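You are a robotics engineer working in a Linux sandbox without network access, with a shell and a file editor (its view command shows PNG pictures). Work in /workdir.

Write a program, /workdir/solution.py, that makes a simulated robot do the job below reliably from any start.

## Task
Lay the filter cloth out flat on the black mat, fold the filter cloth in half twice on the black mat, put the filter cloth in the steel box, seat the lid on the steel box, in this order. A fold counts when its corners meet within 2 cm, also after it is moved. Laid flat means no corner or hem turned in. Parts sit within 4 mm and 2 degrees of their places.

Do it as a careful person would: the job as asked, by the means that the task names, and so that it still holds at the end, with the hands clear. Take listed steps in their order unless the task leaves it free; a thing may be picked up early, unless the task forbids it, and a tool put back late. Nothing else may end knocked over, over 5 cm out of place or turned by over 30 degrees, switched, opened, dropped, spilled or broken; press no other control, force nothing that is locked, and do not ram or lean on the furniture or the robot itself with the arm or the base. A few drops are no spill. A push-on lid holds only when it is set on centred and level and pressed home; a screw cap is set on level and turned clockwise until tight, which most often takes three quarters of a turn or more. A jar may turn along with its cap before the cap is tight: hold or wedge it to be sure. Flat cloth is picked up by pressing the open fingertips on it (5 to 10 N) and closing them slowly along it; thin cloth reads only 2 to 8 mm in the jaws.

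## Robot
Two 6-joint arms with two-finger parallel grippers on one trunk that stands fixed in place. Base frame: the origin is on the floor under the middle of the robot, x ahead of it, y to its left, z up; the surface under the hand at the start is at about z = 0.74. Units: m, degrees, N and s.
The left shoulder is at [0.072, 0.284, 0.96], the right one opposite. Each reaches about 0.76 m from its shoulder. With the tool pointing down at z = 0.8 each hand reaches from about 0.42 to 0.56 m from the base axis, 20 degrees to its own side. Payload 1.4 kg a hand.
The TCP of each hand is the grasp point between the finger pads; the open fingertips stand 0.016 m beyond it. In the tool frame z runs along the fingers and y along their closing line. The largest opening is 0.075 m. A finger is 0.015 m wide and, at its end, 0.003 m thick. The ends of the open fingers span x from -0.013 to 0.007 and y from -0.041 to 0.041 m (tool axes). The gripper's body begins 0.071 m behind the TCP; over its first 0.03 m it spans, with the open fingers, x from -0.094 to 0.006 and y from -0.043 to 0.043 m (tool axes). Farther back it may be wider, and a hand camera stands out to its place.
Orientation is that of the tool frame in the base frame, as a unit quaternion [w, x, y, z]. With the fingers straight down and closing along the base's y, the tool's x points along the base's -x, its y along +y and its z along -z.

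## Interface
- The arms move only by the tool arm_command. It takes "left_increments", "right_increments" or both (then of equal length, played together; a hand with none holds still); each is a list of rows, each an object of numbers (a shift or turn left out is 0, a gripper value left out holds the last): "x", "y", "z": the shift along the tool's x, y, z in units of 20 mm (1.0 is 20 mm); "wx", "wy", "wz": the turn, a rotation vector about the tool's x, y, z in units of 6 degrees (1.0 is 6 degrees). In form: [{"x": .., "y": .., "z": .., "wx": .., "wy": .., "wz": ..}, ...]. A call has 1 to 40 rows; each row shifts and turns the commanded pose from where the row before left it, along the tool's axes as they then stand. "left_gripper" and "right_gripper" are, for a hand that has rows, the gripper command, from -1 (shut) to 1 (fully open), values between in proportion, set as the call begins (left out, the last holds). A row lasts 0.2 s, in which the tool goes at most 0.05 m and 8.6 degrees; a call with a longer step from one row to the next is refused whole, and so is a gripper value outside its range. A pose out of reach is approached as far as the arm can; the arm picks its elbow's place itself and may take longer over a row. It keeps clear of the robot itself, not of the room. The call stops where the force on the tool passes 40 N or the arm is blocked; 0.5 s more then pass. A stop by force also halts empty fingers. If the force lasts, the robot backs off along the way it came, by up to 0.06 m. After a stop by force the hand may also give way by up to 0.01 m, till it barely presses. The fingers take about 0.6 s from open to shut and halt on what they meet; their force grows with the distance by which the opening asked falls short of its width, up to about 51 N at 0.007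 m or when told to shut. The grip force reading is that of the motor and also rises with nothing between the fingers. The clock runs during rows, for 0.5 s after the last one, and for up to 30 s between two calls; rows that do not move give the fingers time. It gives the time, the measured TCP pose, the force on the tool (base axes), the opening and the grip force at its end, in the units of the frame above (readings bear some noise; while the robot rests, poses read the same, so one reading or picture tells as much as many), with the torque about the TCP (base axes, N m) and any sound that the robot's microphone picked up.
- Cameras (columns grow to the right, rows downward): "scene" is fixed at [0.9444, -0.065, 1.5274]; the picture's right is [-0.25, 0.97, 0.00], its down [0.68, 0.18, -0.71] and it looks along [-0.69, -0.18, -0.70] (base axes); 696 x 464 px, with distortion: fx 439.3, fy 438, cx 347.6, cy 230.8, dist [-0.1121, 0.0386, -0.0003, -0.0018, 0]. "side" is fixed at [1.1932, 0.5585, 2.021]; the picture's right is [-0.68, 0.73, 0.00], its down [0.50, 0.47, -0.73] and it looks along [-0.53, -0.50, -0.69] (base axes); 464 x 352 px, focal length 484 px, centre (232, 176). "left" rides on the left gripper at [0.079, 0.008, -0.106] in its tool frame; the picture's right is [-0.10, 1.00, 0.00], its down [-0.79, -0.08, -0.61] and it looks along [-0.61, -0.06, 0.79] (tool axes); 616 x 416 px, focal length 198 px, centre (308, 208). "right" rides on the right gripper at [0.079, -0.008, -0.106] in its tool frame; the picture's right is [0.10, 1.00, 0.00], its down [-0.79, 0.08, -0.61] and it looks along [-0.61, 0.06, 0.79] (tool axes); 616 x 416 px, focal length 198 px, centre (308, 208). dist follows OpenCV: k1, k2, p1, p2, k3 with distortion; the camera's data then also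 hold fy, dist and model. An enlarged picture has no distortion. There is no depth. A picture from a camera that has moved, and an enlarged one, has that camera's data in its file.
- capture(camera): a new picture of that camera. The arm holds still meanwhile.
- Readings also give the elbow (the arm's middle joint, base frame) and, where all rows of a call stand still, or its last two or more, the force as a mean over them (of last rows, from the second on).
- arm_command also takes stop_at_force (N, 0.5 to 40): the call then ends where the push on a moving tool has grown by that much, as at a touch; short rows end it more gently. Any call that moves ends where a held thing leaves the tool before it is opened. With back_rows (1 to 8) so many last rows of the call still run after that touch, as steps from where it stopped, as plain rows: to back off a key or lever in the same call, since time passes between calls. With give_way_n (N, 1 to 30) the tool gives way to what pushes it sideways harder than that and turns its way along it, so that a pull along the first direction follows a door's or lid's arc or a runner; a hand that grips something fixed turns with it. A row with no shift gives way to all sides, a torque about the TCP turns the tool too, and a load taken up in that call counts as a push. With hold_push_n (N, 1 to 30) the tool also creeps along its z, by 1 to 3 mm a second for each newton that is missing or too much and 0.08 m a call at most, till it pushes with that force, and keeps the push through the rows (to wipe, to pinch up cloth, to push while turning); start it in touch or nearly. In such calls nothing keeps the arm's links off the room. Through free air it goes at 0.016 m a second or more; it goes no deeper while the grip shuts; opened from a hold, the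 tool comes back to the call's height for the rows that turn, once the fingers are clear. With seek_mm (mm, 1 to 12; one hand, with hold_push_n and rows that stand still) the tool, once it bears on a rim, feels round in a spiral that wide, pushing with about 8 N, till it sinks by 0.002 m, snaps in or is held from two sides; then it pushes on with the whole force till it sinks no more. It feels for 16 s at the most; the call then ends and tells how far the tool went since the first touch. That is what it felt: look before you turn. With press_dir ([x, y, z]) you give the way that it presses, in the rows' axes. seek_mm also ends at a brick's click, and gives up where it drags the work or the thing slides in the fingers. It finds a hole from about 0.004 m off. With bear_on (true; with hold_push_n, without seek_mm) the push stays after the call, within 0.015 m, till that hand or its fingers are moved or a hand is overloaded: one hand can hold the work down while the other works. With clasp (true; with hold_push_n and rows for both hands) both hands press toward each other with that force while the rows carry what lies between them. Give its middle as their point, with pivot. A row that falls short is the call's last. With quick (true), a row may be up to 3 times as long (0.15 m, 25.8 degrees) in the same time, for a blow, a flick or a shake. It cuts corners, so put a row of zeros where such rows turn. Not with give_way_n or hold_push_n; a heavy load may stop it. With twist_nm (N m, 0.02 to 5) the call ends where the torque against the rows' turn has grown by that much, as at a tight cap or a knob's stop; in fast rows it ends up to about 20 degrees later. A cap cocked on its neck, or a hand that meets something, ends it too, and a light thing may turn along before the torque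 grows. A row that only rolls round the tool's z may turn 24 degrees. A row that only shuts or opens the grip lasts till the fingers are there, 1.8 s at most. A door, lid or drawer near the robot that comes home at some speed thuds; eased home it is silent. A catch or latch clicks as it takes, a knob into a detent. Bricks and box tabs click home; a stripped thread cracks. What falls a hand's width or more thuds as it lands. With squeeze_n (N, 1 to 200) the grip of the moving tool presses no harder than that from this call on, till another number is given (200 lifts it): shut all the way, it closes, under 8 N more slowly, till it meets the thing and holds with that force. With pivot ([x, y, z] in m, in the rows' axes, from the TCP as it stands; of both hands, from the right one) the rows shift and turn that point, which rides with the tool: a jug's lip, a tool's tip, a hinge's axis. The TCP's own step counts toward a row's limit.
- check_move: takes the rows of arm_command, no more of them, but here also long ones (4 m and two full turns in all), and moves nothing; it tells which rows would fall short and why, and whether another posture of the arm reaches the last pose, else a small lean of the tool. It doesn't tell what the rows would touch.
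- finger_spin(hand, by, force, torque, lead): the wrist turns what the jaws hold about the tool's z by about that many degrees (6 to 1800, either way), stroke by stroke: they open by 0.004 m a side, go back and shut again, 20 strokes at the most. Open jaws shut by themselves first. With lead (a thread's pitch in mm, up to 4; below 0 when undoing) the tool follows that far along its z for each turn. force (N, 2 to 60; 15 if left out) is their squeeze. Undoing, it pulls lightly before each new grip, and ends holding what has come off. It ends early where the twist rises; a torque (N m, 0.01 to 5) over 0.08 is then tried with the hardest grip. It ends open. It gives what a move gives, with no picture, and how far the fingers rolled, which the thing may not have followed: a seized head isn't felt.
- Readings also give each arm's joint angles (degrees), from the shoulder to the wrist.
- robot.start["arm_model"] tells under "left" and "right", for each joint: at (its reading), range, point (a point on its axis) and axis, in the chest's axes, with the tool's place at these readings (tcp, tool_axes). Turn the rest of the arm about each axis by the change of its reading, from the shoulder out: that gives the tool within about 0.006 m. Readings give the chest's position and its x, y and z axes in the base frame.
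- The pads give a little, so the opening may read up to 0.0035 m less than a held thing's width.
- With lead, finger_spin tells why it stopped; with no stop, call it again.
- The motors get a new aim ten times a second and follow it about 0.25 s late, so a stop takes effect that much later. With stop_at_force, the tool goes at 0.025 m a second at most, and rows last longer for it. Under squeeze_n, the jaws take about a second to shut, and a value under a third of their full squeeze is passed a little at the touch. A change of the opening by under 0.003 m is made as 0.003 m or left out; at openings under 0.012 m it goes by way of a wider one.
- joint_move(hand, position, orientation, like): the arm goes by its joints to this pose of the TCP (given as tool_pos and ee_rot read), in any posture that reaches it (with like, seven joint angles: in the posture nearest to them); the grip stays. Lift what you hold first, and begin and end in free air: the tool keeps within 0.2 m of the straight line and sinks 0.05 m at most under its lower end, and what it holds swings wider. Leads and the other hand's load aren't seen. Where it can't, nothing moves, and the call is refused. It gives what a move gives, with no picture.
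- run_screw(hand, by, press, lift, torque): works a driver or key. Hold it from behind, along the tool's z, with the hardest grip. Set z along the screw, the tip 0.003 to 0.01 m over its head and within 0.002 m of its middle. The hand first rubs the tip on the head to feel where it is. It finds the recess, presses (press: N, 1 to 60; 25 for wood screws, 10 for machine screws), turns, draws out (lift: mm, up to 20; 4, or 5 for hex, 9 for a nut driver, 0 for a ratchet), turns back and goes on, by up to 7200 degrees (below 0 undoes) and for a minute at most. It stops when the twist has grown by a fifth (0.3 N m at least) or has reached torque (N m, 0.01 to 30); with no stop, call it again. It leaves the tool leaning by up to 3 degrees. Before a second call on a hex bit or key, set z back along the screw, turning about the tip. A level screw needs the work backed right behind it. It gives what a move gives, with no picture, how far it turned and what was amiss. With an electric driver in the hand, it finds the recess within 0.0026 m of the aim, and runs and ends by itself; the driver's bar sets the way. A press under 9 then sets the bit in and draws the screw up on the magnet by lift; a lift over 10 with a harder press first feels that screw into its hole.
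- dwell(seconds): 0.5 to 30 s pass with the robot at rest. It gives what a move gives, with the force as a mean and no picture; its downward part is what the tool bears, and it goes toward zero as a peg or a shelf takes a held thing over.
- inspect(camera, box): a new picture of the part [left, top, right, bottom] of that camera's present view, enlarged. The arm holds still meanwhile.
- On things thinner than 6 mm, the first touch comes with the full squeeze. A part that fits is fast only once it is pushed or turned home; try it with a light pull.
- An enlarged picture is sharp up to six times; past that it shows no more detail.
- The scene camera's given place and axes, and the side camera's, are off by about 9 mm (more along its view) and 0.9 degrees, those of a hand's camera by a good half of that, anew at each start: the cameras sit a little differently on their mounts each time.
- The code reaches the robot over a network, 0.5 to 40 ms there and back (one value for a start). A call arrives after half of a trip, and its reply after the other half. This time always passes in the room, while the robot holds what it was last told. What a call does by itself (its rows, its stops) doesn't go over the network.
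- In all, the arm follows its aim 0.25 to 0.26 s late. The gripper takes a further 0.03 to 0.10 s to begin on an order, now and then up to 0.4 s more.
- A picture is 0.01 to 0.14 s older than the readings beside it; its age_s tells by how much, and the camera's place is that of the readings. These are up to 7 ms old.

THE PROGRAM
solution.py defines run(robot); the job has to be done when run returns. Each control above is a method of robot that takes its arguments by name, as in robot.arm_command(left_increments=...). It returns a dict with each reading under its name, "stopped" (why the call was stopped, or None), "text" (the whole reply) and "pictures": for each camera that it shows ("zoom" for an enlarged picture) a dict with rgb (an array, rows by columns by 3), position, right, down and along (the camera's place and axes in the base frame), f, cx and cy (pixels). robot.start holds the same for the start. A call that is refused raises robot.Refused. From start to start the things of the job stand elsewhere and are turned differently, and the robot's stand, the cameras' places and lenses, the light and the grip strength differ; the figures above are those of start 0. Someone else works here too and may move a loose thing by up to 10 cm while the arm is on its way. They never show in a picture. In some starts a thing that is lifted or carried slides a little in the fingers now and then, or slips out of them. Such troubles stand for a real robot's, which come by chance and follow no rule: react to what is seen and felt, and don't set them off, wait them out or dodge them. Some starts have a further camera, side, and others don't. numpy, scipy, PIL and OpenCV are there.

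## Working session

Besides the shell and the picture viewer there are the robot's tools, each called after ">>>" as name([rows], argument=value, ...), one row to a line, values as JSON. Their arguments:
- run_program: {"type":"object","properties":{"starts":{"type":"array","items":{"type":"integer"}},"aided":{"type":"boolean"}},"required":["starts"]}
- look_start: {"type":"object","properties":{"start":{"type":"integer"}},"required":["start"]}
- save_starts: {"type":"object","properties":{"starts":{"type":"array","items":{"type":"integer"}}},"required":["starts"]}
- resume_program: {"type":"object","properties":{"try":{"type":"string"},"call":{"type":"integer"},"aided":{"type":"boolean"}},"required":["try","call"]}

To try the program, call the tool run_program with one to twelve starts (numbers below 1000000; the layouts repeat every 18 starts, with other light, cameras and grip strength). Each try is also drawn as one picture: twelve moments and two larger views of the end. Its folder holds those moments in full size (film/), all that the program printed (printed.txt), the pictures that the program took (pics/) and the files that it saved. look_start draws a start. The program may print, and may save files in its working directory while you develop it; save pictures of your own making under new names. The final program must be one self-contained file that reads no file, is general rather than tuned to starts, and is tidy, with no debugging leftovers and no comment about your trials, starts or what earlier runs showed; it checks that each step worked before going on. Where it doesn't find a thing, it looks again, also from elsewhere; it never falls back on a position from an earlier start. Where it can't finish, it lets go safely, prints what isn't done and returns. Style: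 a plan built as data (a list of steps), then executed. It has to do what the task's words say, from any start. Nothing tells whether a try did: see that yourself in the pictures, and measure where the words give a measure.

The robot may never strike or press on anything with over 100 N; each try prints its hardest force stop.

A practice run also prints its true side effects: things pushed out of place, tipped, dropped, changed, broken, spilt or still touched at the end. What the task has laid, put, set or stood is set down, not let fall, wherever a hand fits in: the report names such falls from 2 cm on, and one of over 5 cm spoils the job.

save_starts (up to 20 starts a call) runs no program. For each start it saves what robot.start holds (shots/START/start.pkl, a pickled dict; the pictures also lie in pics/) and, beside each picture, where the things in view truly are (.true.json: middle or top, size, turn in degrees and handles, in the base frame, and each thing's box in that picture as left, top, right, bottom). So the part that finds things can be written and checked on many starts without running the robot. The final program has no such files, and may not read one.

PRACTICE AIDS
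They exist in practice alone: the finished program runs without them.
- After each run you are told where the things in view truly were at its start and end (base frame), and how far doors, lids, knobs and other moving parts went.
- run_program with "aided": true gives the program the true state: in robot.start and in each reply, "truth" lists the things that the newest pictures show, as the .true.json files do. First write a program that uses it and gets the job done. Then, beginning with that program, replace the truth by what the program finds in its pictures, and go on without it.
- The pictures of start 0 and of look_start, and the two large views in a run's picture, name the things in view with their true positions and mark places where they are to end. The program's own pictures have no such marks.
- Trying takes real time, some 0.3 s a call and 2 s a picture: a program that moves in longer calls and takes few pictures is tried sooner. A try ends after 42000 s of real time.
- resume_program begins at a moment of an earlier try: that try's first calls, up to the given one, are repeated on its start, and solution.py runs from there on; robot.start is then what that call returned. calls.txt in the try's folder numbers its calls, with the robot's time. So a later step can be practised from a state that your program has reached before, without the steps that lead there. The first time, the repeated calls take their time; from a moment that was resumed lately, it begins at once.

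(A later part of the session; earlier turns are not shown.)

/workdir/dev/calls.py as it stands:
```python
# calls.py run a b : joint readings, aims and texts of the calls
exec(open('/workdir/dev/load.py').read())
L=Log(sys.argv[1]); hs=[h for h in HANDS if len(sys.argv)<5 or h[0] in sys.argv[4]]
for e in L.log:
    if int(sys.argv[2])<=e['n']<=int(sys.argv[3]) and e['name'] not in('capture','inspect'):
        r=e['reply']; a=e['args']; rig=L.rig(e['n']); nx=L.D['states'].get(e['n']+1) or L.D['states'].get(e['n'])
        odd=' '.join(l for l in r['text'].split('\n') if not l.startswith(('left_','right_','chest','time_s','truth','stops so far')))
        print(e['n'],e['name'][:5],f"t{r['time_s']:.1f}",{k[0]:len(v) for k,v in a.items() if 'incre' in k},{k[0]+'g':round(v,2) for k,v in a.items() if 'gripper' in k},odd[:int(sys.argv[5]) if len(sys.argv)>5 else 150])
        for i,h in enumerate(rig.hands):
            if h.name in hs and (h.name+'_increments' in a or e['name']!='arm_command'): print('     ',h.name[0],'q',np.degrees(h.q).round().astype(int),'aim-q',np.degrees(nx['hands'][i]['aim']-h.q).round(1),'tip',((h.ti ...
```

```bash
cd /workdir && sed -n 130,374p src/d_motion.py
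```

```text
        """Joint aims that make the sticking joints follow the path, bear the hand's burden and end with this load."""
        usual = stiction(self.q)
        lead = np.clip(self.aim - self.q - self.load - self.support, -1.8 * usual, 1.8 * usual)
        ways = first_ways = np.sign(lead)
        surplus = np.maximum(np.abs(lead) - usual, -rad(0.15)) * (np.abs(lead) > 0.6 * usual) * (not self.load.any())
        driven, last, aims = np.zeros(6, bool), self.q, []
        for k, q in enumerate(path):
            moves, presses = np.abs(q - last) > rad(0.1), np.abs(load) > 0.5 * usual
            ways = np.where(presses, np.sign(load), np.where(moves, np.sign(q - last), ways))
            driven, last = driven | moves | presses, np.where(moves, q, last)
            kept = (ways == first_ways) * (np.abs(q - self.q) < rad(15)) * ~presses
            lead = lead + driven * np.clip(ways * (stiction(q) + kept * surplus) - lead, -rad(1.6), rad(1.6))
            share = min((k + 1) / max(len(path) - 1, 1), 1)
            self.support = self.bearing(self.burden * UP, q) if self.burden else np.zeros(6)
            aims.append(q + lead + self.support + self.load + share * (load - self.load))
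        return aims


def row_between(before, after):
    """The row that leads from one set of joint angles to another."""
    (tcp, axes), (next_tcp, next_axes) = chain(before)[3:], chain(after)[3:]
    numbers = np.r_[axes.T @ (next_tcp - tcp) / 0.02, turn_vector(axes.T @ next_axes) / rad(6)]
    return dict(zip(('x', 'y', 'z', 'wx', 'wy', 'wz'), numbers.tolist()))


def row_length(before, after):
    """That row's share of the longest step allowed."""
    numbers = list(row_between(before, after).values())
    return max(norm(numbers[:3]) * 0.02 / 0.049, norm(numbers[3:]) * 6 / 8.4)


def short_steps(before, after):
    """The way between two sets of joint angles for each hand, cut into steps that a row can make."""
    parts = int(np.ceil(max(row_length(a, b) for a, b in zip(before, after))))
    if parts <= 1:
        return [after]
    stops = np.linspace(before, after, parts + 1)
    return [step for a, b in zip(stops, stops[1:]) for step in short_steps(a, b)]


def paced(path):
    """The path (steps by hands by joints), slowed where it is fast and eased in and out."""
    lengths = np.array([max(max(row_length(a, b) for a, b in zip(before, after)), np.abs(after - before).max() / rad(13))
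                        for before, after in zip(path, path[1:])])
    gone = np.cumsum(lengths) - lengths / 2
    allowed = np.minimum(np.sqrt(0.04 + np.minimum(0.5 * gone, 0.22 * (lengths.sum() - gone))), 0.86)
    times = np.r_[0, np.cumsum(np.maximum(lengths / allowed, 1))]
    return interp1d(times, path, axis=0)(np.linspace(0, times[-1], int(np.ceil(times[-1] - 0.01)) + 1))


class Rig:
    """Both arms and all cameras."""

    def __init__(self, robot, survey):
        self.robot, self.survey, self.obstacles, self.time = robot, survey, {}, 0.0
        self.left, self.right = self.hands = [Hand(name, survey, robot.start, self.obstacles) for name in HANDS]

    def other(self, hand):
        return self.right if hand is self.left else self.left

    def hidden(self, view):
        """Where the robot may stand between the camera and the table."""
        mask = np.uint8(~view.clear_of_gripper())
        shift, swing = self.survey.stand()
        plate = np.array([[x, y, z] for x in np.linspace(*PLATE[:, 0], 3) for y in np.linspace(*PLATE[:, 1], 9)
                          for z in PLATE[:, 2]]) @ swing.T + shift
        plate = plate[(plate - view.place) @ view.axes[:, 2] > 0.05]
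        if len(plate):
            cv2.fillConvexPoly(mask, cv2.convexHull(np.int32(view.project(plate))), 1)
        for hand in self.hands:
            for ball in hand.balls()[:0 if hand.name == view.camera else None]:
                depth = (ball[:3] - view.place) @ view.axes[:, 2]
                if depth > 0.1:
                    radius = (ball[3] + 0.022) * view.focal[0] * norm(ball[:3] - view.place) / depth ** 2
                    cv2.circle(mask, tuple(int(n) for n in view.project(ball[:3])), int(radius), 1, -1)
        return mask > 0

    def read(self, reply):
        for hand in self.hands:
            hand.read(reply)
        self.time = reply['time_s']
        return reply

    def anchor(self, hand):
        """Make the pose where the hand is its commanded pose, which is unknown after a row fell short."""
        q = hand.q.copy()
        tcp, axes = chain(q)[3:]
        angles = np.degrees(q * JOINT_SIGNS[hand.name]) + [0, 0, 0, 0, 90, 0]
        with suppress(self.robot.Refused):
            self.read(self.robot.joint_move(hand=hand.name, position=(self.survey.foot[hand.name] + tcp).tolist(),
                                            orientation=np.roll(Rotation.from_matrix(axes).as_quat(), 1).tolist(),
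                                            like=np.insert(angles, 2, 0).tolist()))
            hand.aim, hand.astray = q, False
        note('anchor', hand.name, not hand.astray)

    def command(self, steps, **arguments):
        """One call that leads the hands' aims through these steps; its reply, and the number of rows that ran."""
        for hand, aims in steps.items():
            arguments[hand.name + '_increments'] = [row_between(a, b) for a, b in zip([hand.aim] + aims, aims)]
        reply = self.read(self.robot.arm_command(**arguments))
        short = dict(re.findall(r'(\w+) hand out of reach.*?row (\d+)', reply['text'])) if len(steps) == 2 else {}
        count = min([len(aims)] + [int(row) for row in short.values()])
        for hand, aims in steps.items():
            hand.aim, hand.astray = aims[count - 1], hand.astray or hand.name in short
            if reply['stopped']:
                hand.aim, hand.goal, hand.astray = hand.q.copy(), hand.q.copy(), False
                hand.load, hand.support = np.zeros(6), np.zeros(6)
            if hand.astray and hand.tip[2] > MAT_Z + 0.025:
                self.anchor(hand)
        return reply, count

    def set_jaws(self, openings):
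        for hand, opening in openings.items():
            hand.opening = opening
        return {hand.name + '_gripper': float(2 * opening / OPEN - 1) for hand, opening in openings.items()}

    def play(self, paths, openings=None, loads=None, **options):
        """Run joint paths of equal length; False if the robot stopped short of their end."""
        hands, aims = list(paths), []
        path = paced(np.stack([[hand.q] + list(paths[hand]) for hand in hands], 1))
        for k, hand in enumerate(hands):
            load = (loads or {}).get(hand, np.zeros(6))
            aims.append(hand.aims_along(list(path[1:, k]) + [path[-1, k]], load))
            hand.goal, hand.load = path[-1, k], load
        steps = [np.array([hand.aim for hand in hands])]
        for step in np.stack(aims, 1):
            steps += short_steps(steps[-1], step)
        steps, jaws, setbacks = steps[1:], self.set_jaws(openings or {}), 0
        while steps:
            chunk = (short_steps(np.array([hand.aim for hand in hands]), steps[0]) + steps[1:])
            reply, count = self.command({hand: [step[k] for step in chunk[:40]] for k, hand in enumerate(hands)},
                                        **jaws, **options)
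            setbacks += count < len(chunk[:40])
            if reply['stopped'] or 'meet the other arm' in reply['text'] or setbacks > 3:
                return False
            steps, jaws = chunk[count:], {}
        return True

    def skirt(self, before, after, depth=3):
        """The step from one set of joint angles to the next, with more stops where it would cut close by something."""
        middle = {hand: (before[hand] + q) / 2 for hand, q in after.items()}
        cutting = [hand for hand, q in middle.items() if hand.crowding(q).max() > 0.007]
        if not cutting or not depth:
            return [after]
        for hand in cutting:
            place = (hand.pose(before[hand])[0] + hand.pose(after[hand])[0]) / 2
            middle[hand] = hand.reach(place, hand.pose(middle[hand])[1], middle[hand])
        if any(hand.crowding(middle[hand]).max() > 0.007 for hand in cutting):
            return [after]
        return self.skirt(before, middle, depth - 1) + self.skirt(middle, after, depth - 1)

    def trace(self, routes, speed, rows=1, arcs=False):
        """Joint paths that lead the fingertips in step through lists of joint angles, straight or round the shoulder."""
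        steps = [{hand: hand.q for hand in routes}]
        stops = {hand: [(hand.pose(q)[0], q) for q in [hand.q] + route] for hand, route in routes.items()}
        for k in range(len(next(iter(routes.values())))):
            legs = {hand: stop[k] + stop[k + 1] for hand, stop in stops.items()}
            count = max(max(norm(end - tip) / (speed * ROW_TIME), np.abs(end_q - q).max() / rad(12))
                        for tip, q, end, end_q in legs.values())
            for share in np.linspace(0, 1, max(int(np.ceil(count)), rows) + 1)[1:]:
                step = {}
                for hand, (tip, q, end, end_q) in legs.items():
                    place = tip + share * (end - tip)
                    if arcs:
                        radii = norm(np.array([tip, end])[:, :2] - hand.foot[:2], axis=1)
                        place[:2] = hand.foot[:2] + np.interp(share, [0, 1], radii) * direction(hand.outward(place))
                    step[hand] = hand.shifted(q + share * (end_q - q), place)
                    if share < 1 and hand.crowding(step[hand]).max() > 0.003:
                        step[hand] = hand.reach(place, hand.pose(step[hand])[1], step[hand])
                steps += self.skirt(steps[-1], step)
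        return {hand: [step[hand] for step in steps[1:]] for hand in routes}

    def line(self, routes, speed=0.2, rows=1, **extras):
        return self.play(self.trace(routes, speed, rows), **extras)

    def swing(self, goals, **extras):
        """Go to these joint angles by the shortest way."""
        count = int(max(np.abs(q - hand.q).max() / rad(12) for hand, q in goals.items())) + 2
        return self.play({hand: np.linspace(hand.q, q, count)[1:] for hand, q in goals.items()}, **extras)

    def travel(self, goals, **extras):
        """Go through free air to these joint angles, one hand waiting for the other where they would meet."""
        paths = self.trace({hand: [q] for hand, q in goals.items()}, 0.25, arcs=True)
        count = len(next(iter(paths.values())))
        balls = [[hand.balls(q) for q in [hand.q] + paths.get(hand, [hand.q] * count)] for hand in self.hands]

        def steps(wait):
            return np.clip(np.arange(count + abs(wait) + 1)[:, None] - np.maximum([wait, -wait], 0), 0, count)

        def gap(wait):
            return min(gap_between(balls[0][i], balls[1][j]) for i, j in steps(wait))

        wait = max((0, -count // 2, count // 2, -count, count), key=lambda wait: min(gap(wait), ARM_GAP))
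        return self.play({hand: [([hand.q] + paths[hand])[k] for k in ks[1:]]
                          for hand, ks in zip(self.hands, steps(wait).T) if hand in goals}, **extras)

    def settle(self, hands, within=0.003, tries=2):
        """Nudge the joints until the fingertips rest where they were last sent."""
        for _ in range(tries):
            astray = [hand for hand in hands if norm(hand.tip - hand.pose(hand.goal)[0]) > within]
            if astray:
                self.play({hand: [hand.goal] for hand in astray})

    def grip(self, openings, rows=2, **options):
        """Set the fingers' openings while the arms keep their aim."""
        self.command({hand: [hand.aim] * rows for hand in openings}, **self.set_jaws(openings), **options)

    def rest(self, seconds):
        self.read(self.robot.dwell(seconds=seconds))

    def look(self, camera):
        """A new picture; that of a hand camera is fitted to the mat."""
        for pause in (0, 1.0):
            if pause:
                self.rest(pause)
            view = self.survey.view(camera, self.robot.capture(camera=camera)['pictures'][camera])
            view.registered = camera not in HANDS or self.survey.register(view)
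            if view.registered:
                break
        view.hidden = self.hidden(view)
        return view

    def glance(self, hand):
        """A new picture of a hand's camera, placed by the arm's readings alone."""
        return self.survey.view(hand.name, self.robot.capture(camera=hand.name)['pictures'][hand.name])

    def zoom(self, view, points, margin=0.0):
        """An enlarged picture, from where the view was taken, of the part round these points."""
        spots = np.array([point + margin * np.array([x, y, 0]) for point in points for x in (-1, 1) for y in (-1, 1)])
        pixels, size = view.project(spots), np.array(view.rgb.shape[1::-1])
        span = size * np.clip((np.ptp(pixels, axis=0) / size).max(), 1 / 6, 1)
        corner = np.clip((pixels.min(0) + pixels.max(0) - span) / 2, 0, size - span)
        box = [int(n) for n in np.r_[corner, corner + span]]
        close = self.survey.view(view.camera, self.robot.inspect(camera=view.camera, box=box)['pictures']['zoom'])
        close.place, close.axes = view.place, view.axes
        close.hidden = self.hidden(close)
        return close

    def fixed_views(self, points, margin=0.0):
        """Enlarged pictures of these points from the cameras that stand in the room."""
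        return [self.zoom(self.survey.view(*start), points, margin) for start in self.survey.fixed.items()]

    def close_views(self, hands, points, margin):
        """Enlarged pictures of these points from the cameras in the room and those of these hands."""
        return self.fixed_views(points, margin) + [self.zoom(self.look(hand.name), points, margin) for hand in hands]
```

```bash
cd /workdir && cat dev/an60.py dev/an69.py; python3 dev/an60.py $(ls runs|grep ^034) 2>&1 | cut -c1-250; python3 dev/an69.py 034 2>&1 | cut -c1-250; grep -c "swept w0 " runs/033_*/notes.txt
```

```text
# corner history in layer order (bottom..top), frame: out along the loose corner's diagonal, lateral (toward robot), z
import sys,re,numpy as np
np.set_printoptions(linewidth=220)
for run in sys.argv[1:]:
    rows=[]; tag=''
    for l in open(f'/workdir/runs/{run}/notes.txt'):
        if '####' in l: tag=l.split('#### ')[1].strip(); continue
        m=re.search(r'(== area|snap \w+).*?(\[\[.*?\]\])',l)
        if m: rows.append((tag,m[1],np.array(eval(m[2]),float),l.split(']')[0][1:]))
    print('##',run); order=None
    for i,(tag,kind,C,n) in enumerate(rows):
        if tag.startswith('fold the cloth in half ') and 'again' not in tag and kind=='== area':
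            F=rows[i-1][2]; side=np.sign(C[:,1].mean()-np.mean(F[:,1])); near=F[:,0]<F[:,0].mean(); bottom=(F[:,1]-F[:,1].mean())*side>0
            try: order=[int(np.flatnonzero((near==a)&(bottom==b))[0]) for a,b in((1,0),(1,1),(0,1),(0,0))]
            except IndexError: order=None; continue
            print('  flat z',F[order,2].astype(int),'own',order,'side',side,' F1 (ahead,out,z) near top-bottom',((C[order[1]]-C[order[0]])*[1,side,1]).astype(int),'far',((C[order[2]]-C[order[3]])*[1,side,1]).astype(int))
        elif order and (tag.startswith('fold the cloth in half again') or tag.startswith('put')):
            P=C[order]; u=np.array([-1,side])/2**.5; v=np.array([-1,-side])/2**.5; Q=P[:,:2]-P[:,:2].mean(0)
            D=max(np.linalg.norm(a-b) for a in P for b in P); Dxy=max(np.linalg.norm((a-b)[:2]) for a in P for b in P)
            print(f'  {n:9}',{'f':'F2 ','p':'BOX'}[tag[0]],f'{kind:9}','out',(Q@u).round().astype(int),'lat',(Q@v).round().astype(int),'z',P[:,2].astype(int),f'D {D:.0f} xy {Dxy:.0f}')
# F1 errors against the state before
import sys,re,numpy as np,glob
np.set_printoptions(linewidth=220)
R=[]
for f in sorted(sum((glob.glob(f'/workdir/runs/{p}*/notes.txt') for p in sys.argv[1:]),[])):
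    prev=None; tag=''; info=[]
    for l in open(f):
        if '####' in l: tag=l.split('#### ')[1].strip(); info=[]
        m=re.search(r'   line ([lr]) (\[.*\])',l)
        if m: info=[i for i in info if i[0]!=m[1]]+[(m[1],eval(m[2])[1])]
        m=re.search(r'== area [\d.]+ open ([\d.]+).*?(\[\[.*?\]\])',l)
        if m:
            C=np.array(eval(m[2]),float); o=float(m[1])
            if prev and prev[0]>.96 and .47<o<.54 and 'again' not in tag and 'spread' not in tag:
                F=prev[1]; near=F[:,0]<F[:,0].mean(); side=np.sign(C[:,1].mean()-F[:,1].mean()) ; 
                hem=np.sign(C[:,1].mean()-F[:,1].mean())
                bottom=(F[:,1]-F[:,1].mean())*hem<0
                try: order=[int(np.flatnonzero((near==a)&(bottom==b))[0]) for a,b in((1,1),(1,0),(0,0),(0,1))]
                except IndexError: continue
                sd=[np.mean([np.linalg.norm((F[k]-F[j%4])[:2]) for j in(k+1,k-1)]) for k in order]
                a=(C[order[0]]-C[order[1]])*[1,hem,1]; b=(C[order[3]]-C[order[2]])*[1,hem,1]
                if max(abs(a).max(),abs(b).max())<60: R.append((f.split('/')[3],hem,order[0]%2,sd,F[order,2],a,b,info))
            prev=(o,C)
for r in sorted(R,key=lambda r:r[1:3]): print(f'{r[0]:12} hem{r[1]:+.0f} nb{"SW"[r[2]]}',' '.join(f'{s:.0f}z{z:<2.0f}' if (i+r[2])%2 else '  .   ' for i,(s,z) in enumerate(zip(r[3],r[4]))),'bottom-top(ahead,out) near %3d %3d far %3d %3d'%(*r[5][:2],*r[6][:2]),r[7])
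## 034_start37
  flat z [2 1 1 1] own [2, 3, 0, 1] side 1.0  F1 (ahead,out,z) near top-bottom [1 7 0] far [ 2 14  4]
  277 297s  F2  snap end  out [  8  10  -4 -15] lat [ 7 -5 -5  2] z [ 3  1 35 25] D 37 xy 26
  286 309s  F2  == area   out [  2   5   6 -13] lat [ 9 -3 -5  0] z [2 1 7 7] D 19 xy 19
  307 331s  BOX snap 0    out [-1 -3  3  1] lat [10  0 -7 -2] z [270 265 283 283] D 22 xy 17
  311 334s  BOX snap 4    out [-1 -3  3  1] lat [ 9  0 -7 -2] z [30 24 43 43] D 21 xy 17
  318 342s  BOX == area   out [ 2 -3  4 -3] lat [ 5 -3 -5  3] z [18 12 28 26] D 18 xy 11
## 034_start38
  flat z [9 1 1 1] own [0, 1, 2, 3] side 1.0  F1 (ahead,out,z) near top-bottom [2 3 1] far [ 8 13  4]
  279 323s  F2  snap end  out [  46   48   40 -135] lat [ 11   7   6 -23] z [ 1  1 32 37] D 188 xy 185
  288 331s  F2  == area   out [  43   46   48 -138] lat [ 10   6   8 -24] z [ 1  3  5 37] D 191 xy 189
  315 356s  BOX == area   out [  31   44   59 -134] lat [  8   4   4 -17] z [ 1  2 -1 28] D 196 xy 193
  342 383s  BOX == area   out [  23   40   62 -125] lat [  4   8  -2 -10] z [ 1  0 -1 30] D 189 xy 187
  363 406s  BOX snap 0    out [107 -36 -33 -38] lat [  7 -22 -21  36] z [  3 272 281   8] D 312 xy 148
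  367 410s  BOX snap 4    out [  33   44   46 -124] lat [ -2 -18 -17  36] z [ 3 24 33  3] D 181 xy 178
  374 418s  BOX == area   out [  19   49   70 -138] lat [ -1 -17 -18  36] z [3 3 3 3] D 214 xy 214
## 034_start40
  flat z [ 1 10 16  1] own [0, 1, 2, 3] side 1.0  F1 (ahead,out,z) near top-bottom [ 31 218   8] far [ 4 39 17]
  flat z [ 1 14  7 10] own [3, 0, 1, 2] side 1.0  F1 (ahead,out,z) near top-bottom [-2  0  5] far [-4  7  8]
## 034_start41
  flat z [19  1 10  1] own [3, 0, 1, 2] side -1.0  F1 (ahead,out,z) near top-bottom [-3  3  1] far [-10   4  10]
  185 197s  F2  snap end  out [  43   46   32 -121] lat [  6   3   2 -11] z [ 1  2 26 10] D 168 xy 168
  194 205s  F2  == area   out [  40   43   39 -123] lat [ 7  3 -1 -9] z [ 1  2 13  9] D 167 xy 167
  221 230s  BOX == area   out [  22   42   46 -109] lat [ 2  5 -6 -1] z [ 1  1 11  6] D 155 xy 155
  248 256s  BOX == area   out [  17   33   57 -107] lat [ 0  3 -5  2] z [ 1  1 10  5] D 164 xy 164
  269 279s  BOX snap 0    out [ -1  -9  39 -29] lat [105 -69 -97  61] z [  4   9 277  21] D 342 xy 206
  273 283s  BOX snap 4    out [-39 -45 162 -78] lat [101 -70 -91  61] z [ 4  8 35 12] D 285 xy 284
  280 290s  BOX == area   out [-39 -46 164 -78] lat [100 -70 -90  60] z [ 4  7  3 11] D 285 xy 285
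## 034_start43
## 034_start45
  flat z [11 11  1  3] own [1, 0, 3, 2] side -1.0  F1 (ahead,out,z) near top-bottom [-5  6  8] far [-6  8 -1]
  214 228s  F2  == area   out [ 111  114 -100 -125] lat [ 114  101 -109 -106] z [ 7 15  1  3] D 323 xy 323
  249 261s  F2  == area   out [ 111  115  -98 -128] lat [ 109   96 -100 -106] z [ 7 15  1  4] D 321 xy 321
  264 263s  F2  == area   out [ 111  115  -98 -128] lat [ 109   96 -100 -106] z [ 7 15  1  4] D 321 xy 321
  279 265s  F2  == area   out [ 111  115  -98 -128] lat [ 109   96 -100 -106] z [ 7 15  1  4] D 321 xy 321
  294 268s  F2  == area   out [ 111  115  -98 -128] lat [ 109   96 -100 -106] z [ 7 15  1  4] D 321 xy 321
  309 270s  F2  == area   out [ 111  115  -98 -128] lat [ 109   96 -100 -106] z [ 7 15  1  4] D 321 xy 321
  324 272s  F2  == area   out [ 111  115  -98 -128] lat [ 109   96 -100 -106] z [ 7 15  1  4] D 321 xy 321
  339 274s  F2  == area   out [ 111  115  -98 -128] lat [ 109   96 -100 -106] z [ 7 15  1  4] D 321 xy 321
  354 277s  F2  == area   out [ 111  115  -98 -128] lat [ 109   96 -100 -106] z [ 7 15  1  4] D 321 xy 321
  369 279s  F2  == area   out [ 111  115  -98 -128] lat [ 109   96 -100 -106] z [ 7 15  1  4] D 321 xy 321
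  384 282s  F2  == area   out [ 111  115  -98 -128] lat [ 109   96 -100 -106] z [ 7 15  1  4] D 321 xy 321
  399 284s  F2  == area   out [ 111  115  -98 -128] lat [ 109   96 -100 -106] z [ 7 15  1  4] D 321 xy 321
## 034_start46
## 034_start48
  flat z [1 1 6 6] own [3, 2, 1, 0] side -1.0  F1 (ahead,out,z) near top-bottom [ -8 -20   0] far [-20  -4   7]
  274 287s  F2  snap end  out [ 8  1 -3 -6] lat [ -5  15 -14   4] z [ 5  4 28 26] D 38 xy 30
  283 295s  F2  == area   out [ 3 -3  1 -1] lat [ -4  16 -14   2] z [5 4 7 9] D 31 xy 31
  304 318s  BOX snap 0    out [ 1 -2  0  2] lat [ -7  18 -11   1] z [275 262 273 284] D 31 xy 29
  308 322s  BOX snap 4    out [-1  3 -2  0] lat [ -7  18 -12   1] z [35 30 33 44] D 30 xy 30
  315 329s  BOX == area   out [ 5 -8  2  0] lat [-8 18 -7 -2] z [ 8  7  9 15] D 29 xy 29
## 034_start49
  flat z [3 7 1 1] own [0, 1, 2, 3] side -1.0  F1 (ahead,out,z) near top-bottom [ 8 -2  8] far [ 6 -3  1]
  255 254s  F2  snap end  out [ 19  13 -18 -14] lat [ 6 -9  6 -4] z [ 1  8 15 19] D 39 xy 37
  264 262s  F2  == area   out [  6   0   4 -10] lat [  4 -10   8  -3] z [ 1  8 14  9] D 19 xy 18
  288 290s  BOX snap 0    out [-1 -1  1  1] lat [ 4 -9 13 -8] z [274 277 283 289] D 23 xy 23
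  292 293s  BOX snap 4    out [-1  0  0  1] lat [ 4 -9 13 -8] z [33 36 42 49] D 23 xy 22
  299 300s  BOX == area   out [ 3 -5  5 -3] lat [ -1 -10  14  -2] z [3 9 8 8] D 26 xy 26
## 034_start50
  flat z [ 5 12  1  7] own [2, 3, 0, 1] side -1.0  F1 (ahead,out,z) near top-bottom [ -9 311  10] far [ -8 281  -6]
## 034_start51
  flat z [1 3 2 1] own [1, 2, 3, 0] side 1.0  F1 (ahead,out,z) near top-bottom [  0 305   1] far [ -3 282   1]
  flat z [10 11  3  5] own [0, 3, 2, 1] side 1.0  F1 (ahead,out,z) near top-bottom [11 10 13] far [ 4 -4  5]
## 034_start53
  flat z [6 7 2 1] own [2, 3, 0, 1] side 1.0  F1 (ahead,out,z) near top-bottom [4 1 9] far [ 0 -3  1]
  259 271s  F2  snap end  out [ 10   7  -6 -11] lat [ 3 -6  5 -2] z [ 1  9 28 21] D 32 xy 22
  268 279s  F2  == area   out [ 1 -1  7 -7] lat [ 7 -2  1 -6] z [ 1  5  5 11] D 18 xy 16
  289 300s  BOX snap 0    out [-2 -2 -1  5] lat [ 8 -2  0 -6] z [269 270 272 290] D 26 xy 15
  293 304s  BOX snap 4    out [-2 -2 -2  5] lat [ 8 -2  1 -6] z [29 30 31 49] D 25 xy 15
  300 311s  BOX == area   out [-4 -5  6  2] lat [ 8 -5  2 -5] z [16 17 17 21] D 15 xy 14
034_start49  hem-1 nbS   .    322z7    .    316z1  bottom-top(ahead,out) near  -8   2 far  -6   3 [('l', 0), ('r', 1)]
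034_start41  hem-1 nbW 317z19   .    316z10   .    bottom-top(ahead,out) near   3  -3 far  10  -4 [('l', -2), ('r', 1)]
034_start45  hem-1 nbW 314z11   .    322z1    .    bottom-top(ahead,out) near   5  -6 far   6  -8 [('l', -1), ('r', 1)]
034_start48  hem-1 nbW 320z1    .    322z6    .    bottom-top(ahead,out) near   8  20 far  20   4 [('l', -3), ('r', -1)]
034_start37  hem+1 nbS   .    324z1    .    318z1  bottom-top(ahead,out) near  -1  -7 far  -2 -14 [('r', 1), ('l', 0)]
034_start38  hem+1 nbS   .    319z1    .    318z1  bottom-top(ahead,out) near  -2  -3 far  -8 -13 [('r', -1), ('l', 0)]
034_start51  hem+1 nbS   .    319z11   .    319z5  bottom-top(ahead,out) near -11 -10 far  -4   4 [('r', 1), ('l', -1)]
034_start53  hem+1 nbS   .    319z7    .    322z1  bottom-top(ahead,out) near  -4  -1 far   0   3 [('r', 0), ('l', -1)]
034_start40  hem+1 nbW 320z1    .    319z7    .    bottom-top(ahead,out) near   2   0 far   4  -7 [('r', 1), ('l', 0)]
runs/033_start19/notes.txt:0
runs/033_start20/notes.txt:3
runs/033_start22/notes.txt:0
runs/033_start23/notes.txt:1
runs/033_start25/notes.txt:0
runs/033_start27/notes.txt:2
runs/033_start28/notes.txt:1
runs/033_start30/notes.txt:1
runs/033_start31/notes.txt:1
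runs/033_start32/notes.txt:1
runs/033_start33/notes.txt:0
runs/033_start35/notes.txt:0
```

```bash
cd /workdir && for r in 38 41 45 37 48 49 53; do echo "## $r"; awk '/#### fold the cloth in half again/{f=1} /#### put/{f=0} f' runs/034_start$r/notes.txt | grep -E "press|swept|held|LEFT|shape|PRINT|fold plan" | cut -c1-250 | head -18; done
```

```text
## 38
[252 294s] fold plan 2.880 [-217, 141] [-214, -10]
[261 308s] press l [120. 137.] in -136 face -46 tilt 40 z4 off -0,-4 F5 step 2.4 | press r [108. -10.] in 133 face 43 tilt 36 z4 off 4,4 F9 step 2.4 |
[265 312s]   swept w18 lag 4 z5.5 w25 lag -2 z5.0
[269 313s]    held Scoop l sw0 op40 st2.4 ld8 sl0.85 | w18 z12 pinch 30 tool [[13, 4, -15], [0, 4, -20]]
[270 313s]    held Scoop r sw0 op40 st2.4 ld8 sl0.85 | w25 z11 pinch 36 tool [[-67, 76, 45], [-58, 80, 56]]
[272 316s]    LEFT pic272 share 0.01 seen 1.00 missed True tool [[-1, -2, -22], [44, 18, 39]] z [86, 17]
[292 331s] shape [154, 160] fill 0.925
[292 331s] shape [154, 160] fill 0.925
## 41
[157 168s] fold plan 2.477 [-194, 89] [-197, -52]
[168 184s] press l [130. 105.] in -131 face -41 tilt 30 z2 off 2,-3 F8 step 2.4 | press r [136. -49.] in 138 face 48 tilt 36 z2 off 2,6 F8 step 2.4 |
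[172 187s]   swept w23 lag 0 z3.2 w23 lag 3 z3.7
[176 188s]    held Scoop l sw0 op40 st2.4 ld8 sl0.85 | w23 z12 pinch 34 tool [[-61, -85, 37], [-67, -72, 64]]
[177 188s]    held Scoop r sw0 op40 st2.4 ld8 sl0.85 | w23 z17 pinch 31 tool [[7, 1, -15], [11, -22, 6]]
[179 191s]    LEFT pic179 share 0.01 seen 1.00 missed True tool [[13, 9, -14], [32, -42, 64]] z [60, 1]
[198 205s] shape [156, 163] fill 0.941
[198 205s] shape [156, 163] fill 0.941
## 45
[187 202s] fold plan 3.098 [-209, 89] [-217, -47]
[193 212s] press l [109.  97.] in -133 face -43 tilt 32 z1 off 0,-4 F6 step 2.4 | press r [115. -56.] in 139 face 49 tilt 42 z4 off 0,4 F11 step 2.4 |
[197 216s]   swept w24 lag 5 z2.4 w21 lag 6 z4.7
[201 217s]    held Scoop l sw0 op40 st2.4 ld8 sl0.85 | w24 z15 pinch 29 tool [[-67, -75, 68], [-54, -91, 59]]
[202 217s]    held Scoop r sw0 op40 st2.4 ld8 sl0.85 | w21 z14 pinch 28 tool [[15, -3, -9], [4, -19, 2]]
[204 219s]    LEFT pic204 share 0.10 seen 1.00 missed True tool [[15, 3, -9], [49, -35, 54]] z [64, 5]
[207 225s] PRINT fold the cloth in half again: a layer was left behind
[222 228s] shape [161, 321] fill 1.884
[222 228s] shape [161, 321] fill 0.942
[222 228s] fold plan 3.380 [-208, 92] [-207, -56]
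[228 239s] press l [100.  97.] in -135 face -45 tilt 32 z1 off 2,-8 F9 step 3.2 | press r [ 99. -47.] in 139 face 49 tilt 42 z4 off 2,5 F9 step 3.2 |
[232 243s]   swept w24 lag 9 z2.1 w24 lag 5 z4.1
[236 244s]    held Scoop l sw0 op40 st3.2 ld8 sl0.85 | w24 z14 pinch 25 tool [[-46, -81, 62], [-71, -60, 71]]
[237 244s]    held Scoop r sw0 op40 st3.2 ld8 sl0.85 | w24 z9 pinch 29 tool [[6, 1, 1], [-13, -26, 9]]
[239 247s]    LEFT pic239 share 0.21 seen 1.00 missed True tool [[5, 2, -1], [35, -48, 62]] z [61, 5]
[242 257s] PRINT fold the cloth in half again: a layer was left behind
[257 261s] shape [161, 319] fill 1.867
[257 261s] shape [161, 319] fill 0.933
## 37
[253 272s] fold plan 2.031 [-126, 144] [-127, 9]
[259 283s] press l [202. 127.] in -134 face -44 tilt 34 z2 off 1,-4 F8 step 2.4 | press r [194. -12.] in 124 face 34 tilt 30 z3 off 0,6 F8 step 2.4 |
[263 287s]   swept w24 lag 0 z3.0 w24 lag 1 z3.8
[267 288s]    held Scoop l sw0 op40 st2.4 ld8 sl0.85 | w24 z14 pinch 34 tool [[2, 4, -10], [-2, 3, -26]]
[268 288s]    held Scoop r sw0 op40 st2.4 ld8 sl0.85 | w24 z8 pinch 33 tool [[-52, 75, 29], [-59, 83, 17]]
[270 290s]    LEFT pic270 share 0.00 seen 1.00 missed False tool [[0, -1, -11], [-2, -2, -27]] z [76, 87]
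[290 309s] shape [152, 163] fill 0.922
[290 309s] shape [152, 163] fill 0.922
## 48
[250 262s] fold plan 2.284 [-179, 100] [-183, -54]
[256 273s] press l [149. 107.] in -134 face -44 tilt 32 z3 off 2,-5 F9 step 2.4 | press r [148. -46.] in 138 face 48 tilt 34 z3 off 2,4 F7 step 2.4 |
[260 277s]   swept w23 lag 4 z3.4 w27 lag -0 z3.5
[264 278s]    held Scoop l sw0 op40 st2.4 ld8 sl0.85 | w23 z14 pinch 30 tool [[-55, -86, 44], [-55, -101, 45]]
[265 278s]    held Scoop r sw0 op40 st2.4 ld8 sl0.85 | w27 z10 pinch 34 tool [[-2, -3, -12], [9, -3, -22]]
[267 281s]    LEFT pic267 share 0.00 seen 1.00 missed False tool [[-2, 2, -13], [10, 3, -22]] z [81, 76]
[287 295s] shape [162, 164] fill 0.991
[287 295s] shape [162, 164] fill 0.991
## 49
[231 230s] fold plan 2.337 [-195, 101] [-199, -47]
[237 240s] press l [129. 109.] in -133 face -43 tilt 30 z3 off 3,-4 F9 step 2.4 | press r [132. -55.] in 134 face 44 tilt 30 z3 off 3,3 F8 step 2.4 |
[241 244s]   swept w26 lag 0 z3.6 w24 lag -1 z4.6
[245 246s]    held Scoop l sw0 op40 st2.4 ld8 sl0.85 | w26 z16 pinch 34 tool [[-55, -76, 56], [-57, -85, 55]]
[246 246s]    held Scoop r sw0 op40 st2.4 ld8 sl0.85 | w24 z14 pinch 35 tool [[5, -3, 3], [11, -4, -5]]
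[248 248s]    LEFT pic248 share 0.00 seen 1.00 missed False tool [[6, 0, 2], [11, 0, -6]] z [66, 67]
[268 262s] shape [159, 160] fill 0.963
[268 262s] shape [159, 160] fill 0.963
## 53
[235 247s] fold plan 2.395 [-189, 85] [-186, -61]
[241 257s] press l [138.  87.] in -135 face -45 tilt 28 z2 off 2,-6 F8 step 2.4 | press r [138. -74.] in 132 face 42 tilt 34 z2 off 3,5 F7 step 2.4 |
[245 261s]   swept w25 lag 4 z3.1 w25 lag -0 z2.7
[249 262s]    held Scoop l sw0 op40 st2.4 ld8 sl0.85 | w25 z9 pinch 30 tool [[3, 4, -5], [-11, 3, -9]]
[250 262s]    held Scoop r sw0 op40 st2.4 ld8 sl0.85 | w25 z9 pinch 34 tool [[-68, 74, 47], [-60, 82, 55]]
[252 265s]    LEFT pic252 share 0.00 seen 1.00 missed False tool [[3, -1, -5], [-11, -1, -9]] z [71, 84]
[272 279s] shape [160, 161] fill 0.977
[272 279s] shape [160, 161] fill 0.977
```

```bash
cd /workdir && cat dev/sh2.py dev/an64.py; grep -n "^\[26[0-9]\|^\[25[0-9]" runs/034_start38/notes.txt | cut -c1-200; python3 dev/calls.py 034_start38 252 273 | cut -c1-200; python3 dev/calls.py 034_start41 158 180 | cut -c1-200
```

```text
# sh2.py cols w run:n,a-b ... raw pictures from several runs (non-picture calls are skipped)
exec(open('/workdir/dev/load.py').read())
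cols,w=int(sys.argv[1]),int(sys.argv[2]); ims=[]; L={}
for a in sys.argv[3:]:
    run,ns=a.split(':'); G=L.setdefault(run,Log(run))
    for n in [k for p in ns.split(',') for k in range(int(p.split('-')[0]),int(p.split('-')[-1])+1)]:
        if not G.by[n]['reply'].get('pictures'): continue
        p=next(iter(G.by[n]['reply']['pictures'].values())); im=cv2.imdecode(np.frombuffer(p['rgb'],np.uint8),1)[:,:,::-1].copy()
        im=cv2.resize(im,(w,int(w*im.shape[0]/im.shape[1])),interpolation=cv2.INTER_AREA)[:int(w*.7)]
        cv2.putText(im,f"{run[4:]} {n} {G.by[n]['args']['camera']}",(4,16),0,.55,(0,255,255),2); ims.append(im)
sheet(ims,cols)
# single-layer scoops on an open cloth: where the fingers stood relative to the true tip
exec(open('/workdir/dev/load.py').read())
R=[]
for run in sys.argv[1:]:
    try: D=pickle.load(open(f'runs/{run}/log.pkl','rb'))
    except Exception: continue
    X=D.get('extra'); X=X if isinstance(X,list) else (X or {}).get('more')
    if X is None: print(D.keys(), type(D.get('extra')), list(D['extra'].keys())); break
    for r in X:
        if r['layers']!=1 or r['kind']!='Scoop' or 'held' not in r or 'C' not in r['down']: continue
        C=r['down']['C']; t,A=r['down']['pose']; i=int(norm(C-t,axis=1).argmin()); d=C[i,:2]-t[:2]
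        if norm(d)>.035: continue
        Dm=np.sort([norm(C[a]-C[b]) for a in range(4) for b in range(a)])
        h,B=r['held']['pose']; T=(r['held']['C'][i]-h)@B
        R.append((i%2,int(Dm[0]>.28),(C[i,2]-MAT_Z)*1e3,(r['opening']/2-d@r['inward'])*1e3,(C[i,:2]-r['xy'])@r['inward']*1e3,d@left_of(r['inward'])*1e3,np.degrees(r['swing']),np.degrees(r['tilt']),r['step']*1e3,(r['shut']['pose'][0]-t)[:2]@r['inward']*1e3,T[2]*1e3,r['held']['w']*1e4,run,r['down']['n']))
for r in sorted(R,key=lambda r:(r[0],round(r[4]/8),r[3])):
    if r[0]: print('W%d open%d z%3.0f inner-tip%3.0f tip-aim%3.0f lat%3.0f sw%3.0f tilt%3.0f step%.1f moved%3.0f -> depth%4.0f w%2.0f %s %d'%r)
91:[252 294s]    zooms 249 [104, 145]
92:[252 294s] shape [162, 325] fill 0.983
93:[252 294s] shape [162, 325] fill 1.966
94:[252 294s] shape [162, 325] fill 0.983
95:[252 294s] #### fold the cloth in half again 1
96:[252 294s] fold plan 2.880 [-217, 141] [-214, -10]
97:[258 304s]  miss [0, -4] [3, 9]
98:[261 308s]  miss [4, 4]
99:[261 308s] press l [120. 137.] in -136 face -46 tilt 40 z4 off -0,-4 F5 step 2.4 | press r [108. -10.] in 133 face 43 tilt 36 z4 off 4,4 F9 step 2.4 |
100:[265 312s]   swept w18 lag 4 z5.5 w25 lag -2 z5.0
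101:[269 313s]    held Scoop l sw0 op40 st2.4 ld8 sl0.85 | w18 z12 pinch 30 tool [[13, 4, -15], [0, 4, -20]]
253 arm_c t298.7 {'l': 15, 'r': 15} {'lg': 0.07, 'rg': 0.07} left joints allow a turn about the tool's z of: [100.0, -20.0] right joints allow a turn about the tool's z of: [140.0, -100.0]
      l q [-18  69  32  49 -21 -20] aim-q [ 0.5  2.2 -2.6 -0.7 -0.8 -0.9] tip [ 95 131  92] F [-10   3   0] w 39.6
      r q [18 68 33 48 17 19] aim-q [-0.4  3.3 -5.2  0.5  1.   0.8] tip [96  1 90] F [-11  -3   0] w 40.3
256 arm_c t300.9 {'l': 5, 'r': 5} {} left joints allow a turn about the tool's z of: [100.0, -140.0] right joints allow a turn about the tool's z of: [140.0, -100.0]
      l q [-18  72  43  31 -22 -18] aim-q [ 0.7  2.5 -0.2 -0.9 -1.1  0.5] tip [109 123  24] F [1 0 3] w 39.6
      r q [19 73 40 37 17 19] aim-q [ 0.2  2.   0.3 -1.1  0.7 -1. ] tip [94  5 12] F [0 0 2] w 40.3
257 arm_c t302.1 {'l': 3, 'r': 3} {} left joints allow a turn about the tool's z of: [100.0, -140.0] right joints allow a turn about the tool's z of: [140.0, -100.0]
      l q [-17  73  43  28 -23 -19] aim-q [ 0.6  2.8 -1.4 -0.5 -1.  -1.1] tip [115 123  16] F [-3  0  2] w 39.6
      r q [18 73 42 35 17 18] aim-q [-0.4  2.1 -0.3 -1.7 -1.1 -0.6] tip [93  1  5] F [0 0 5] w 40.0
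258 arm_c t303.9 {'l': 5, 'r': 5} {} left joints allow a turn about the tool's z of: [100.0, -140.0] right joints allow a turn about the tool's z of: [140.0, -100.0]
      l q [-17  74  44  28 -22 -19] aim-q [ 0.6  4.   0.7  2.7  1.5 -0.8] tip [110 127   3] F [-9  2  8] w 39.6
      r q [18 73 43 35 17 18] aim-q [-0.3  4.4  0.2  1.1 -1.6  1.3] tip [93 -1  3] F [-7 -1 11] w 39.8
259 arm_c t305.2 {'r': 4} {} right joints allow a turn about the tool's z of: [140.0, -100.0]
      r q [19 75 36 39 17 19] aim-q [ 0.3  3.1 -5.1  2.9 -1.   0.6] tip [101   6  17] F [-12  -4   0] w 40.3
260 arm_c t306.4 {'r': 3} {} right joints allow a turn about the tool's z of: [140.0, -100.0]
      r q [18 76 36 38 16 18] aim-q [-0.2  4.  -5.  -0.9 -1.  -0.7] tip [99  1  4] F [-10  -3   5] w 40.0
261 arm_c t307.8 {'r': 4} {} right joints allow a turn about the tool's z of: [140.0, -100.0]
      r q [19 76 37 38 16 18] aim-q [ 0.3  5.3 -1.3  1.4 -1.5  1.1] tip [96  4  4] F [ 1 -1  9] w 40.0
264 arm_c t308.8 {'l': 2, 'r': 2} {} left joints allow a turn about the tool's z of: [100.0, -140.0] right joints allow a turn about the tool's z of: [140.0, -100.0]
      l q [-17  73  44  27 -23 -18] aim-q [ 0.2  2.8  1.5  2.2 -0.8  0.7] tip [109 124   5] F [ 8 -1  8] w 39.6
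      r q [19 72 44 32 17 18] aim-q [ 0.8  2.6  1.7  1.5  1.2 -1.1] tip [95  5  4] F [7 1 8] w 40.0
265 arm_c t311.7 {'l': 9, 'r': 9} {'lg': -1.0, 'rg': -1.0} left joints allow a turn about the tool's z of: [100.0, -130.0] right joints allow a turn about the tool's z of: [130.0, -100.0]
      l q [-17  75  41  30 -28 -15] aim-q [-0.5  3.4  0.4  3.1 -0.9  0.8] tip [101 113   6] F [-6  3  6] w 1.8
      r q [18 74 41 35 22 15] aim-q [ 0.8  4.  -0.9  3.2  0.9 -1.2] tip [87 19  5] F [-3 -2  6] w 2.5
268 arm_c t312.9 {'l': 3, 'r': 3} {} left joints allow a turn about the tool's z of: [100.0, -130.0] right joints allow a turn about the tool's z of: [130.0, -100.0]
      l q [-17  74  41  32 -28 -16] aim-q [-0.2 -1.9 -2.2  2.  -0.7 -0.9] tip [ 99 115  12] F [ 0  1 -3] w 1.8
      r q [18 74 40 36 22 15] aim-q [ 0.5 -2.5 -1.3  1.7 -1.3 -0.7] tip [85 19 11] F [ 2  0 -3] w 2.5
271 arm_c t315.5 {'l': 9, 'r': 9} {} left joints allow a turn about the tool's z of: [90.0, -140.0] right joints allow a turn about the tool's z of: [140.0, -90.0]
      l q [-16  48  90 -10 -36 -25] aim-q [ 0.7 -2.2  1.  -1.6 -1.4 -1.1] tip [ 67 116  74] F [ 7 -2 -2] w 1.6
      r q [17 46 94 -9 29 25] aim-q [-0.4 -1.9  0.  -0.9  0.8  1.1] tip [52 15 68] F [ 7  3 -3] w 2.5
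273 arm_c t320.2 {'l': 20, 'r': 20} {} left joints allow a turn about the tool's z of: [10.0, -230.0] right joints allow a turn about the tool's z of: [230.0, -10.0]
      l q [ -28   28  153  -37  -43 -104] aim-q [-0.2  1.2  0.9 -1.3  2.  -0.7] tip [-207  118   15] F [1 0 3] w 1.6
      r q [ 31  29 154 -41  35 101] aim-q [ 0.6  1.2  0.2 -0.8 -2.4  0.5] tip [-201   14   14] F [3 0 4] w 2.5
158 arm_c t173.4 {'l': 15, 'r': 15} {'lg': 0.07, 'rg': 0.07} left joints allow a turn about the tool's z of: [100.0, -140.0] right joints allow a turn about the tool's z of: [20.0, -90.0]
      l q [-20  68  31  55 -14 -20] aim-q [ 0.2  2.  -2.  -1.3 -0.9 -0.5] tip [121  85  92] F [-11   3  -1] w 40.0
      r q [20 72 26 56 18 24] aim-q [-0.4 -1.2  2.9 -4.   1.2  0.6] tip [123 -38  83] F [-4  1  0] w 40.3
161 dwell t175.2 {} {} 
      l q [-20  68  30  55 -14 -20] aim-q [ 0.2  1.8 -1.2 -1.4 -0.8 -0.5] tip [123  84  95] F [-11   3   0] w 40.0
      r q [19 71 29 53 18 24] aim-q [-0.3 -0.1  0.2 -0.7  1.2  0.6] tip [129 -37  84] F [5 2 0] w 40.3
163 arm_c t177.0 {'l': 5, 'r': 5} {} left joints allow a turn about the tool's z of: [90.0, -140.0] right joints allow a turn about the tool's z of: [140.0, -90.0]
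      l q [-19  68  46  40 -14 -21] aim-q [ 0.2  1.8  0.2 -1.3 -1.  -0.6] tip [122  95  22] F [ 1 -1  2] w 40.0
      r q [19 72 41 42 19 24] aim-q [-0.3  1.9 -1.2 -1.4  1.1 -0.9] tip [118 -39  16] F [-10  -3   1] w 40.3
164 arm_c t178.1 {'l': 3, 'r': 3} {} left joints allow a turn about the tool's z of: [100.0, -140.0] right joints allow a turn about the tool's z of: [140.0, -90.0]
      l q [-20  70  46  38 -14 -20] aim-q [-0.3  1.7  0.8 -1.5 -1.1  1. ] tip [121  91   9] F [2 0 2] w 40.0
      r q [19 74 40 39 19 24] aim-q [-0.3  2.  -1.6 -1.2 -1.  -0.6] tip [128 -36  12] F [-10  -3   3] w 40.3
165 arm_c t179.4 {'l': 4, 'r': 4} {} left joints allow a turn about the tool's z of: [100.0, -140.0] right joints allow a turn about the tool's z of: [140.0, -90.0]
      l q [-20  70  47  38 -14 -20] aim-q [ 0.3  3.5  1.3  0.7 -0.6  0.8] tip [117  95   2] F [-1  0  8] w 40.0
      r q [19 74 42 38 18 24] aim-q [-0.3  4.2  0.1  2.1 -1.4  1. ] tip [123 -38   2] F [-8 -3  8] w 40.3
166 arm_c t180.8 {'l': 4} {} left joints allow a turn about the tool's z of: [100.0, -140.0]
      l q [-20  71  40  42 -14 -20] aim-q [-0.4  1.7 -1.2  1.6 -1.1  0.7] tip [130  87  24] F [-9  4  0] w 40.0
167 arm_c t181.9 {'l': 3} {} left joints allow a turn about the tool's z of: [90.0, -140.0]
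      l q [-20  72  42  41 -14 -21] aim-q [-0.4  2.2  0.4 -1.4 -0.9 -0.4] tip [127  88  14] F [1 0 2] w 40.0
168 arm_c t183.5 {'l': 5} {} left joints allow a turn about the tool's z of: [100.0, -140.0]
      l q [-20  72  42  41 -14 -20] aim-q [-0.4  3.7  1.2  0.6  1.4  1.1] tip [121  91   2] F [-4  2  8] w 40.0
171 arm_c t184.4 {'l': 2, 'r': 2} {} left joints allow a turn about the tool's z of: [100.0, -140.0] right joints allow a turn about the tool's z of: [140.0, -90.0]
      l q [-20  70  47  37 -14 -20] aim-q [-0.7  2.4  1.5  1.4 -1.4  1.1] tip [120  89   3] F [ 8 -1  8] w 40.3
      r q [19 73 44 38 19 24] aim-q [-0.1  2.2  2.2  0.7  1.1 -0.9] tip [121 -37   2] F [6 2 7] w 40.3
172 arm_c t187.3 {'l': 9, 'r': 9} {'lg': -1.0, 'rg': -1.0} left joints allow a turn about the tool's z of: [100.0, -140.0] right joints allow a turn about the tool's z of: [140.0, -100.0]
      l q [-20  72  45  39 -20 -18] aim-q [-0.8  3.1  0.4  2.7 -1.6  1. ] tip [112  75   3] F [2 1 5] w 2.3
      r q [19 76 38 41 24 21] aim-q [ 0.5  2.9  0.9  2.2  0.6 -0.8] tip [116 -26   4] F [-2 -1  6] w 2.3
175 arm_c t188.5 {'l': 3, 'r': 3} {} left joints allow a turn about the tool's z of: [100.0, -140.0] right joints allow a turn about the tool's z of: [140.0, -90.0]
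      l q [-20  71  43  41 -20 -18] aim-q [-0.4 -2.3 -1.4  1.9 -0.7  0.8] tip [111  74  12] F [ 4 -1 -4] w 2.3
      r q [19 76 36 44 24 21] aim-q [ 0.5 -2.6  0.1  1.2 -1.3  0.9] tip [118 -25  17] F [ 4  0 -2] w 2.3
178 arm_c t191.2 {'l': 10, 'r': 10} {} left joints allow a turn about the tool's z of: [90.0, -150.0] right joints allow a turn about the tool's z of: [150.0, -80.0]
      l q [-19  42  98  -7 -26 -27] aim-q [ 0.4 -2.1  1.  -1.7 -1.  -0.6] tip [80 79 71] F [ 6 -3 -2] w 2.5
      r q [18 46 94 -3 33 30] aim-q [-0.5 -1.9 -1.1 -1.1  1.3  1. ] tip [ 73 -33  63] F [ 1  2 -3] w 2.3
180 arm_c t195.9 {'l': 20, 'r': 20} {} left joints allow a turn about the tool's z of: [20.0, -220.0] right joints allow a turn about the tool's z of: [240.0, -10.0]
      l q [-41  27 160 -49 -23 -93] aim-q [-0.8  1.7  0.4 -2.4  1.4 -0.5] tip [-181   70   12] F [2 1 4] w 2.5
      r q [ 33  28 156 -37  36 105] aim-q [ 0.5  1.2  0.6 -1.8 -1.3  0.6] tip [-188  -32   12] F [ 1 -1  3] w 2.3
```

```bash
cd /workdir && python3 dev/sh2.py 4 400 034_start38:254,262,266,269,272 034_start41:162,170,174,177,179 034_start37:254,270
```

```text
(no output)
```

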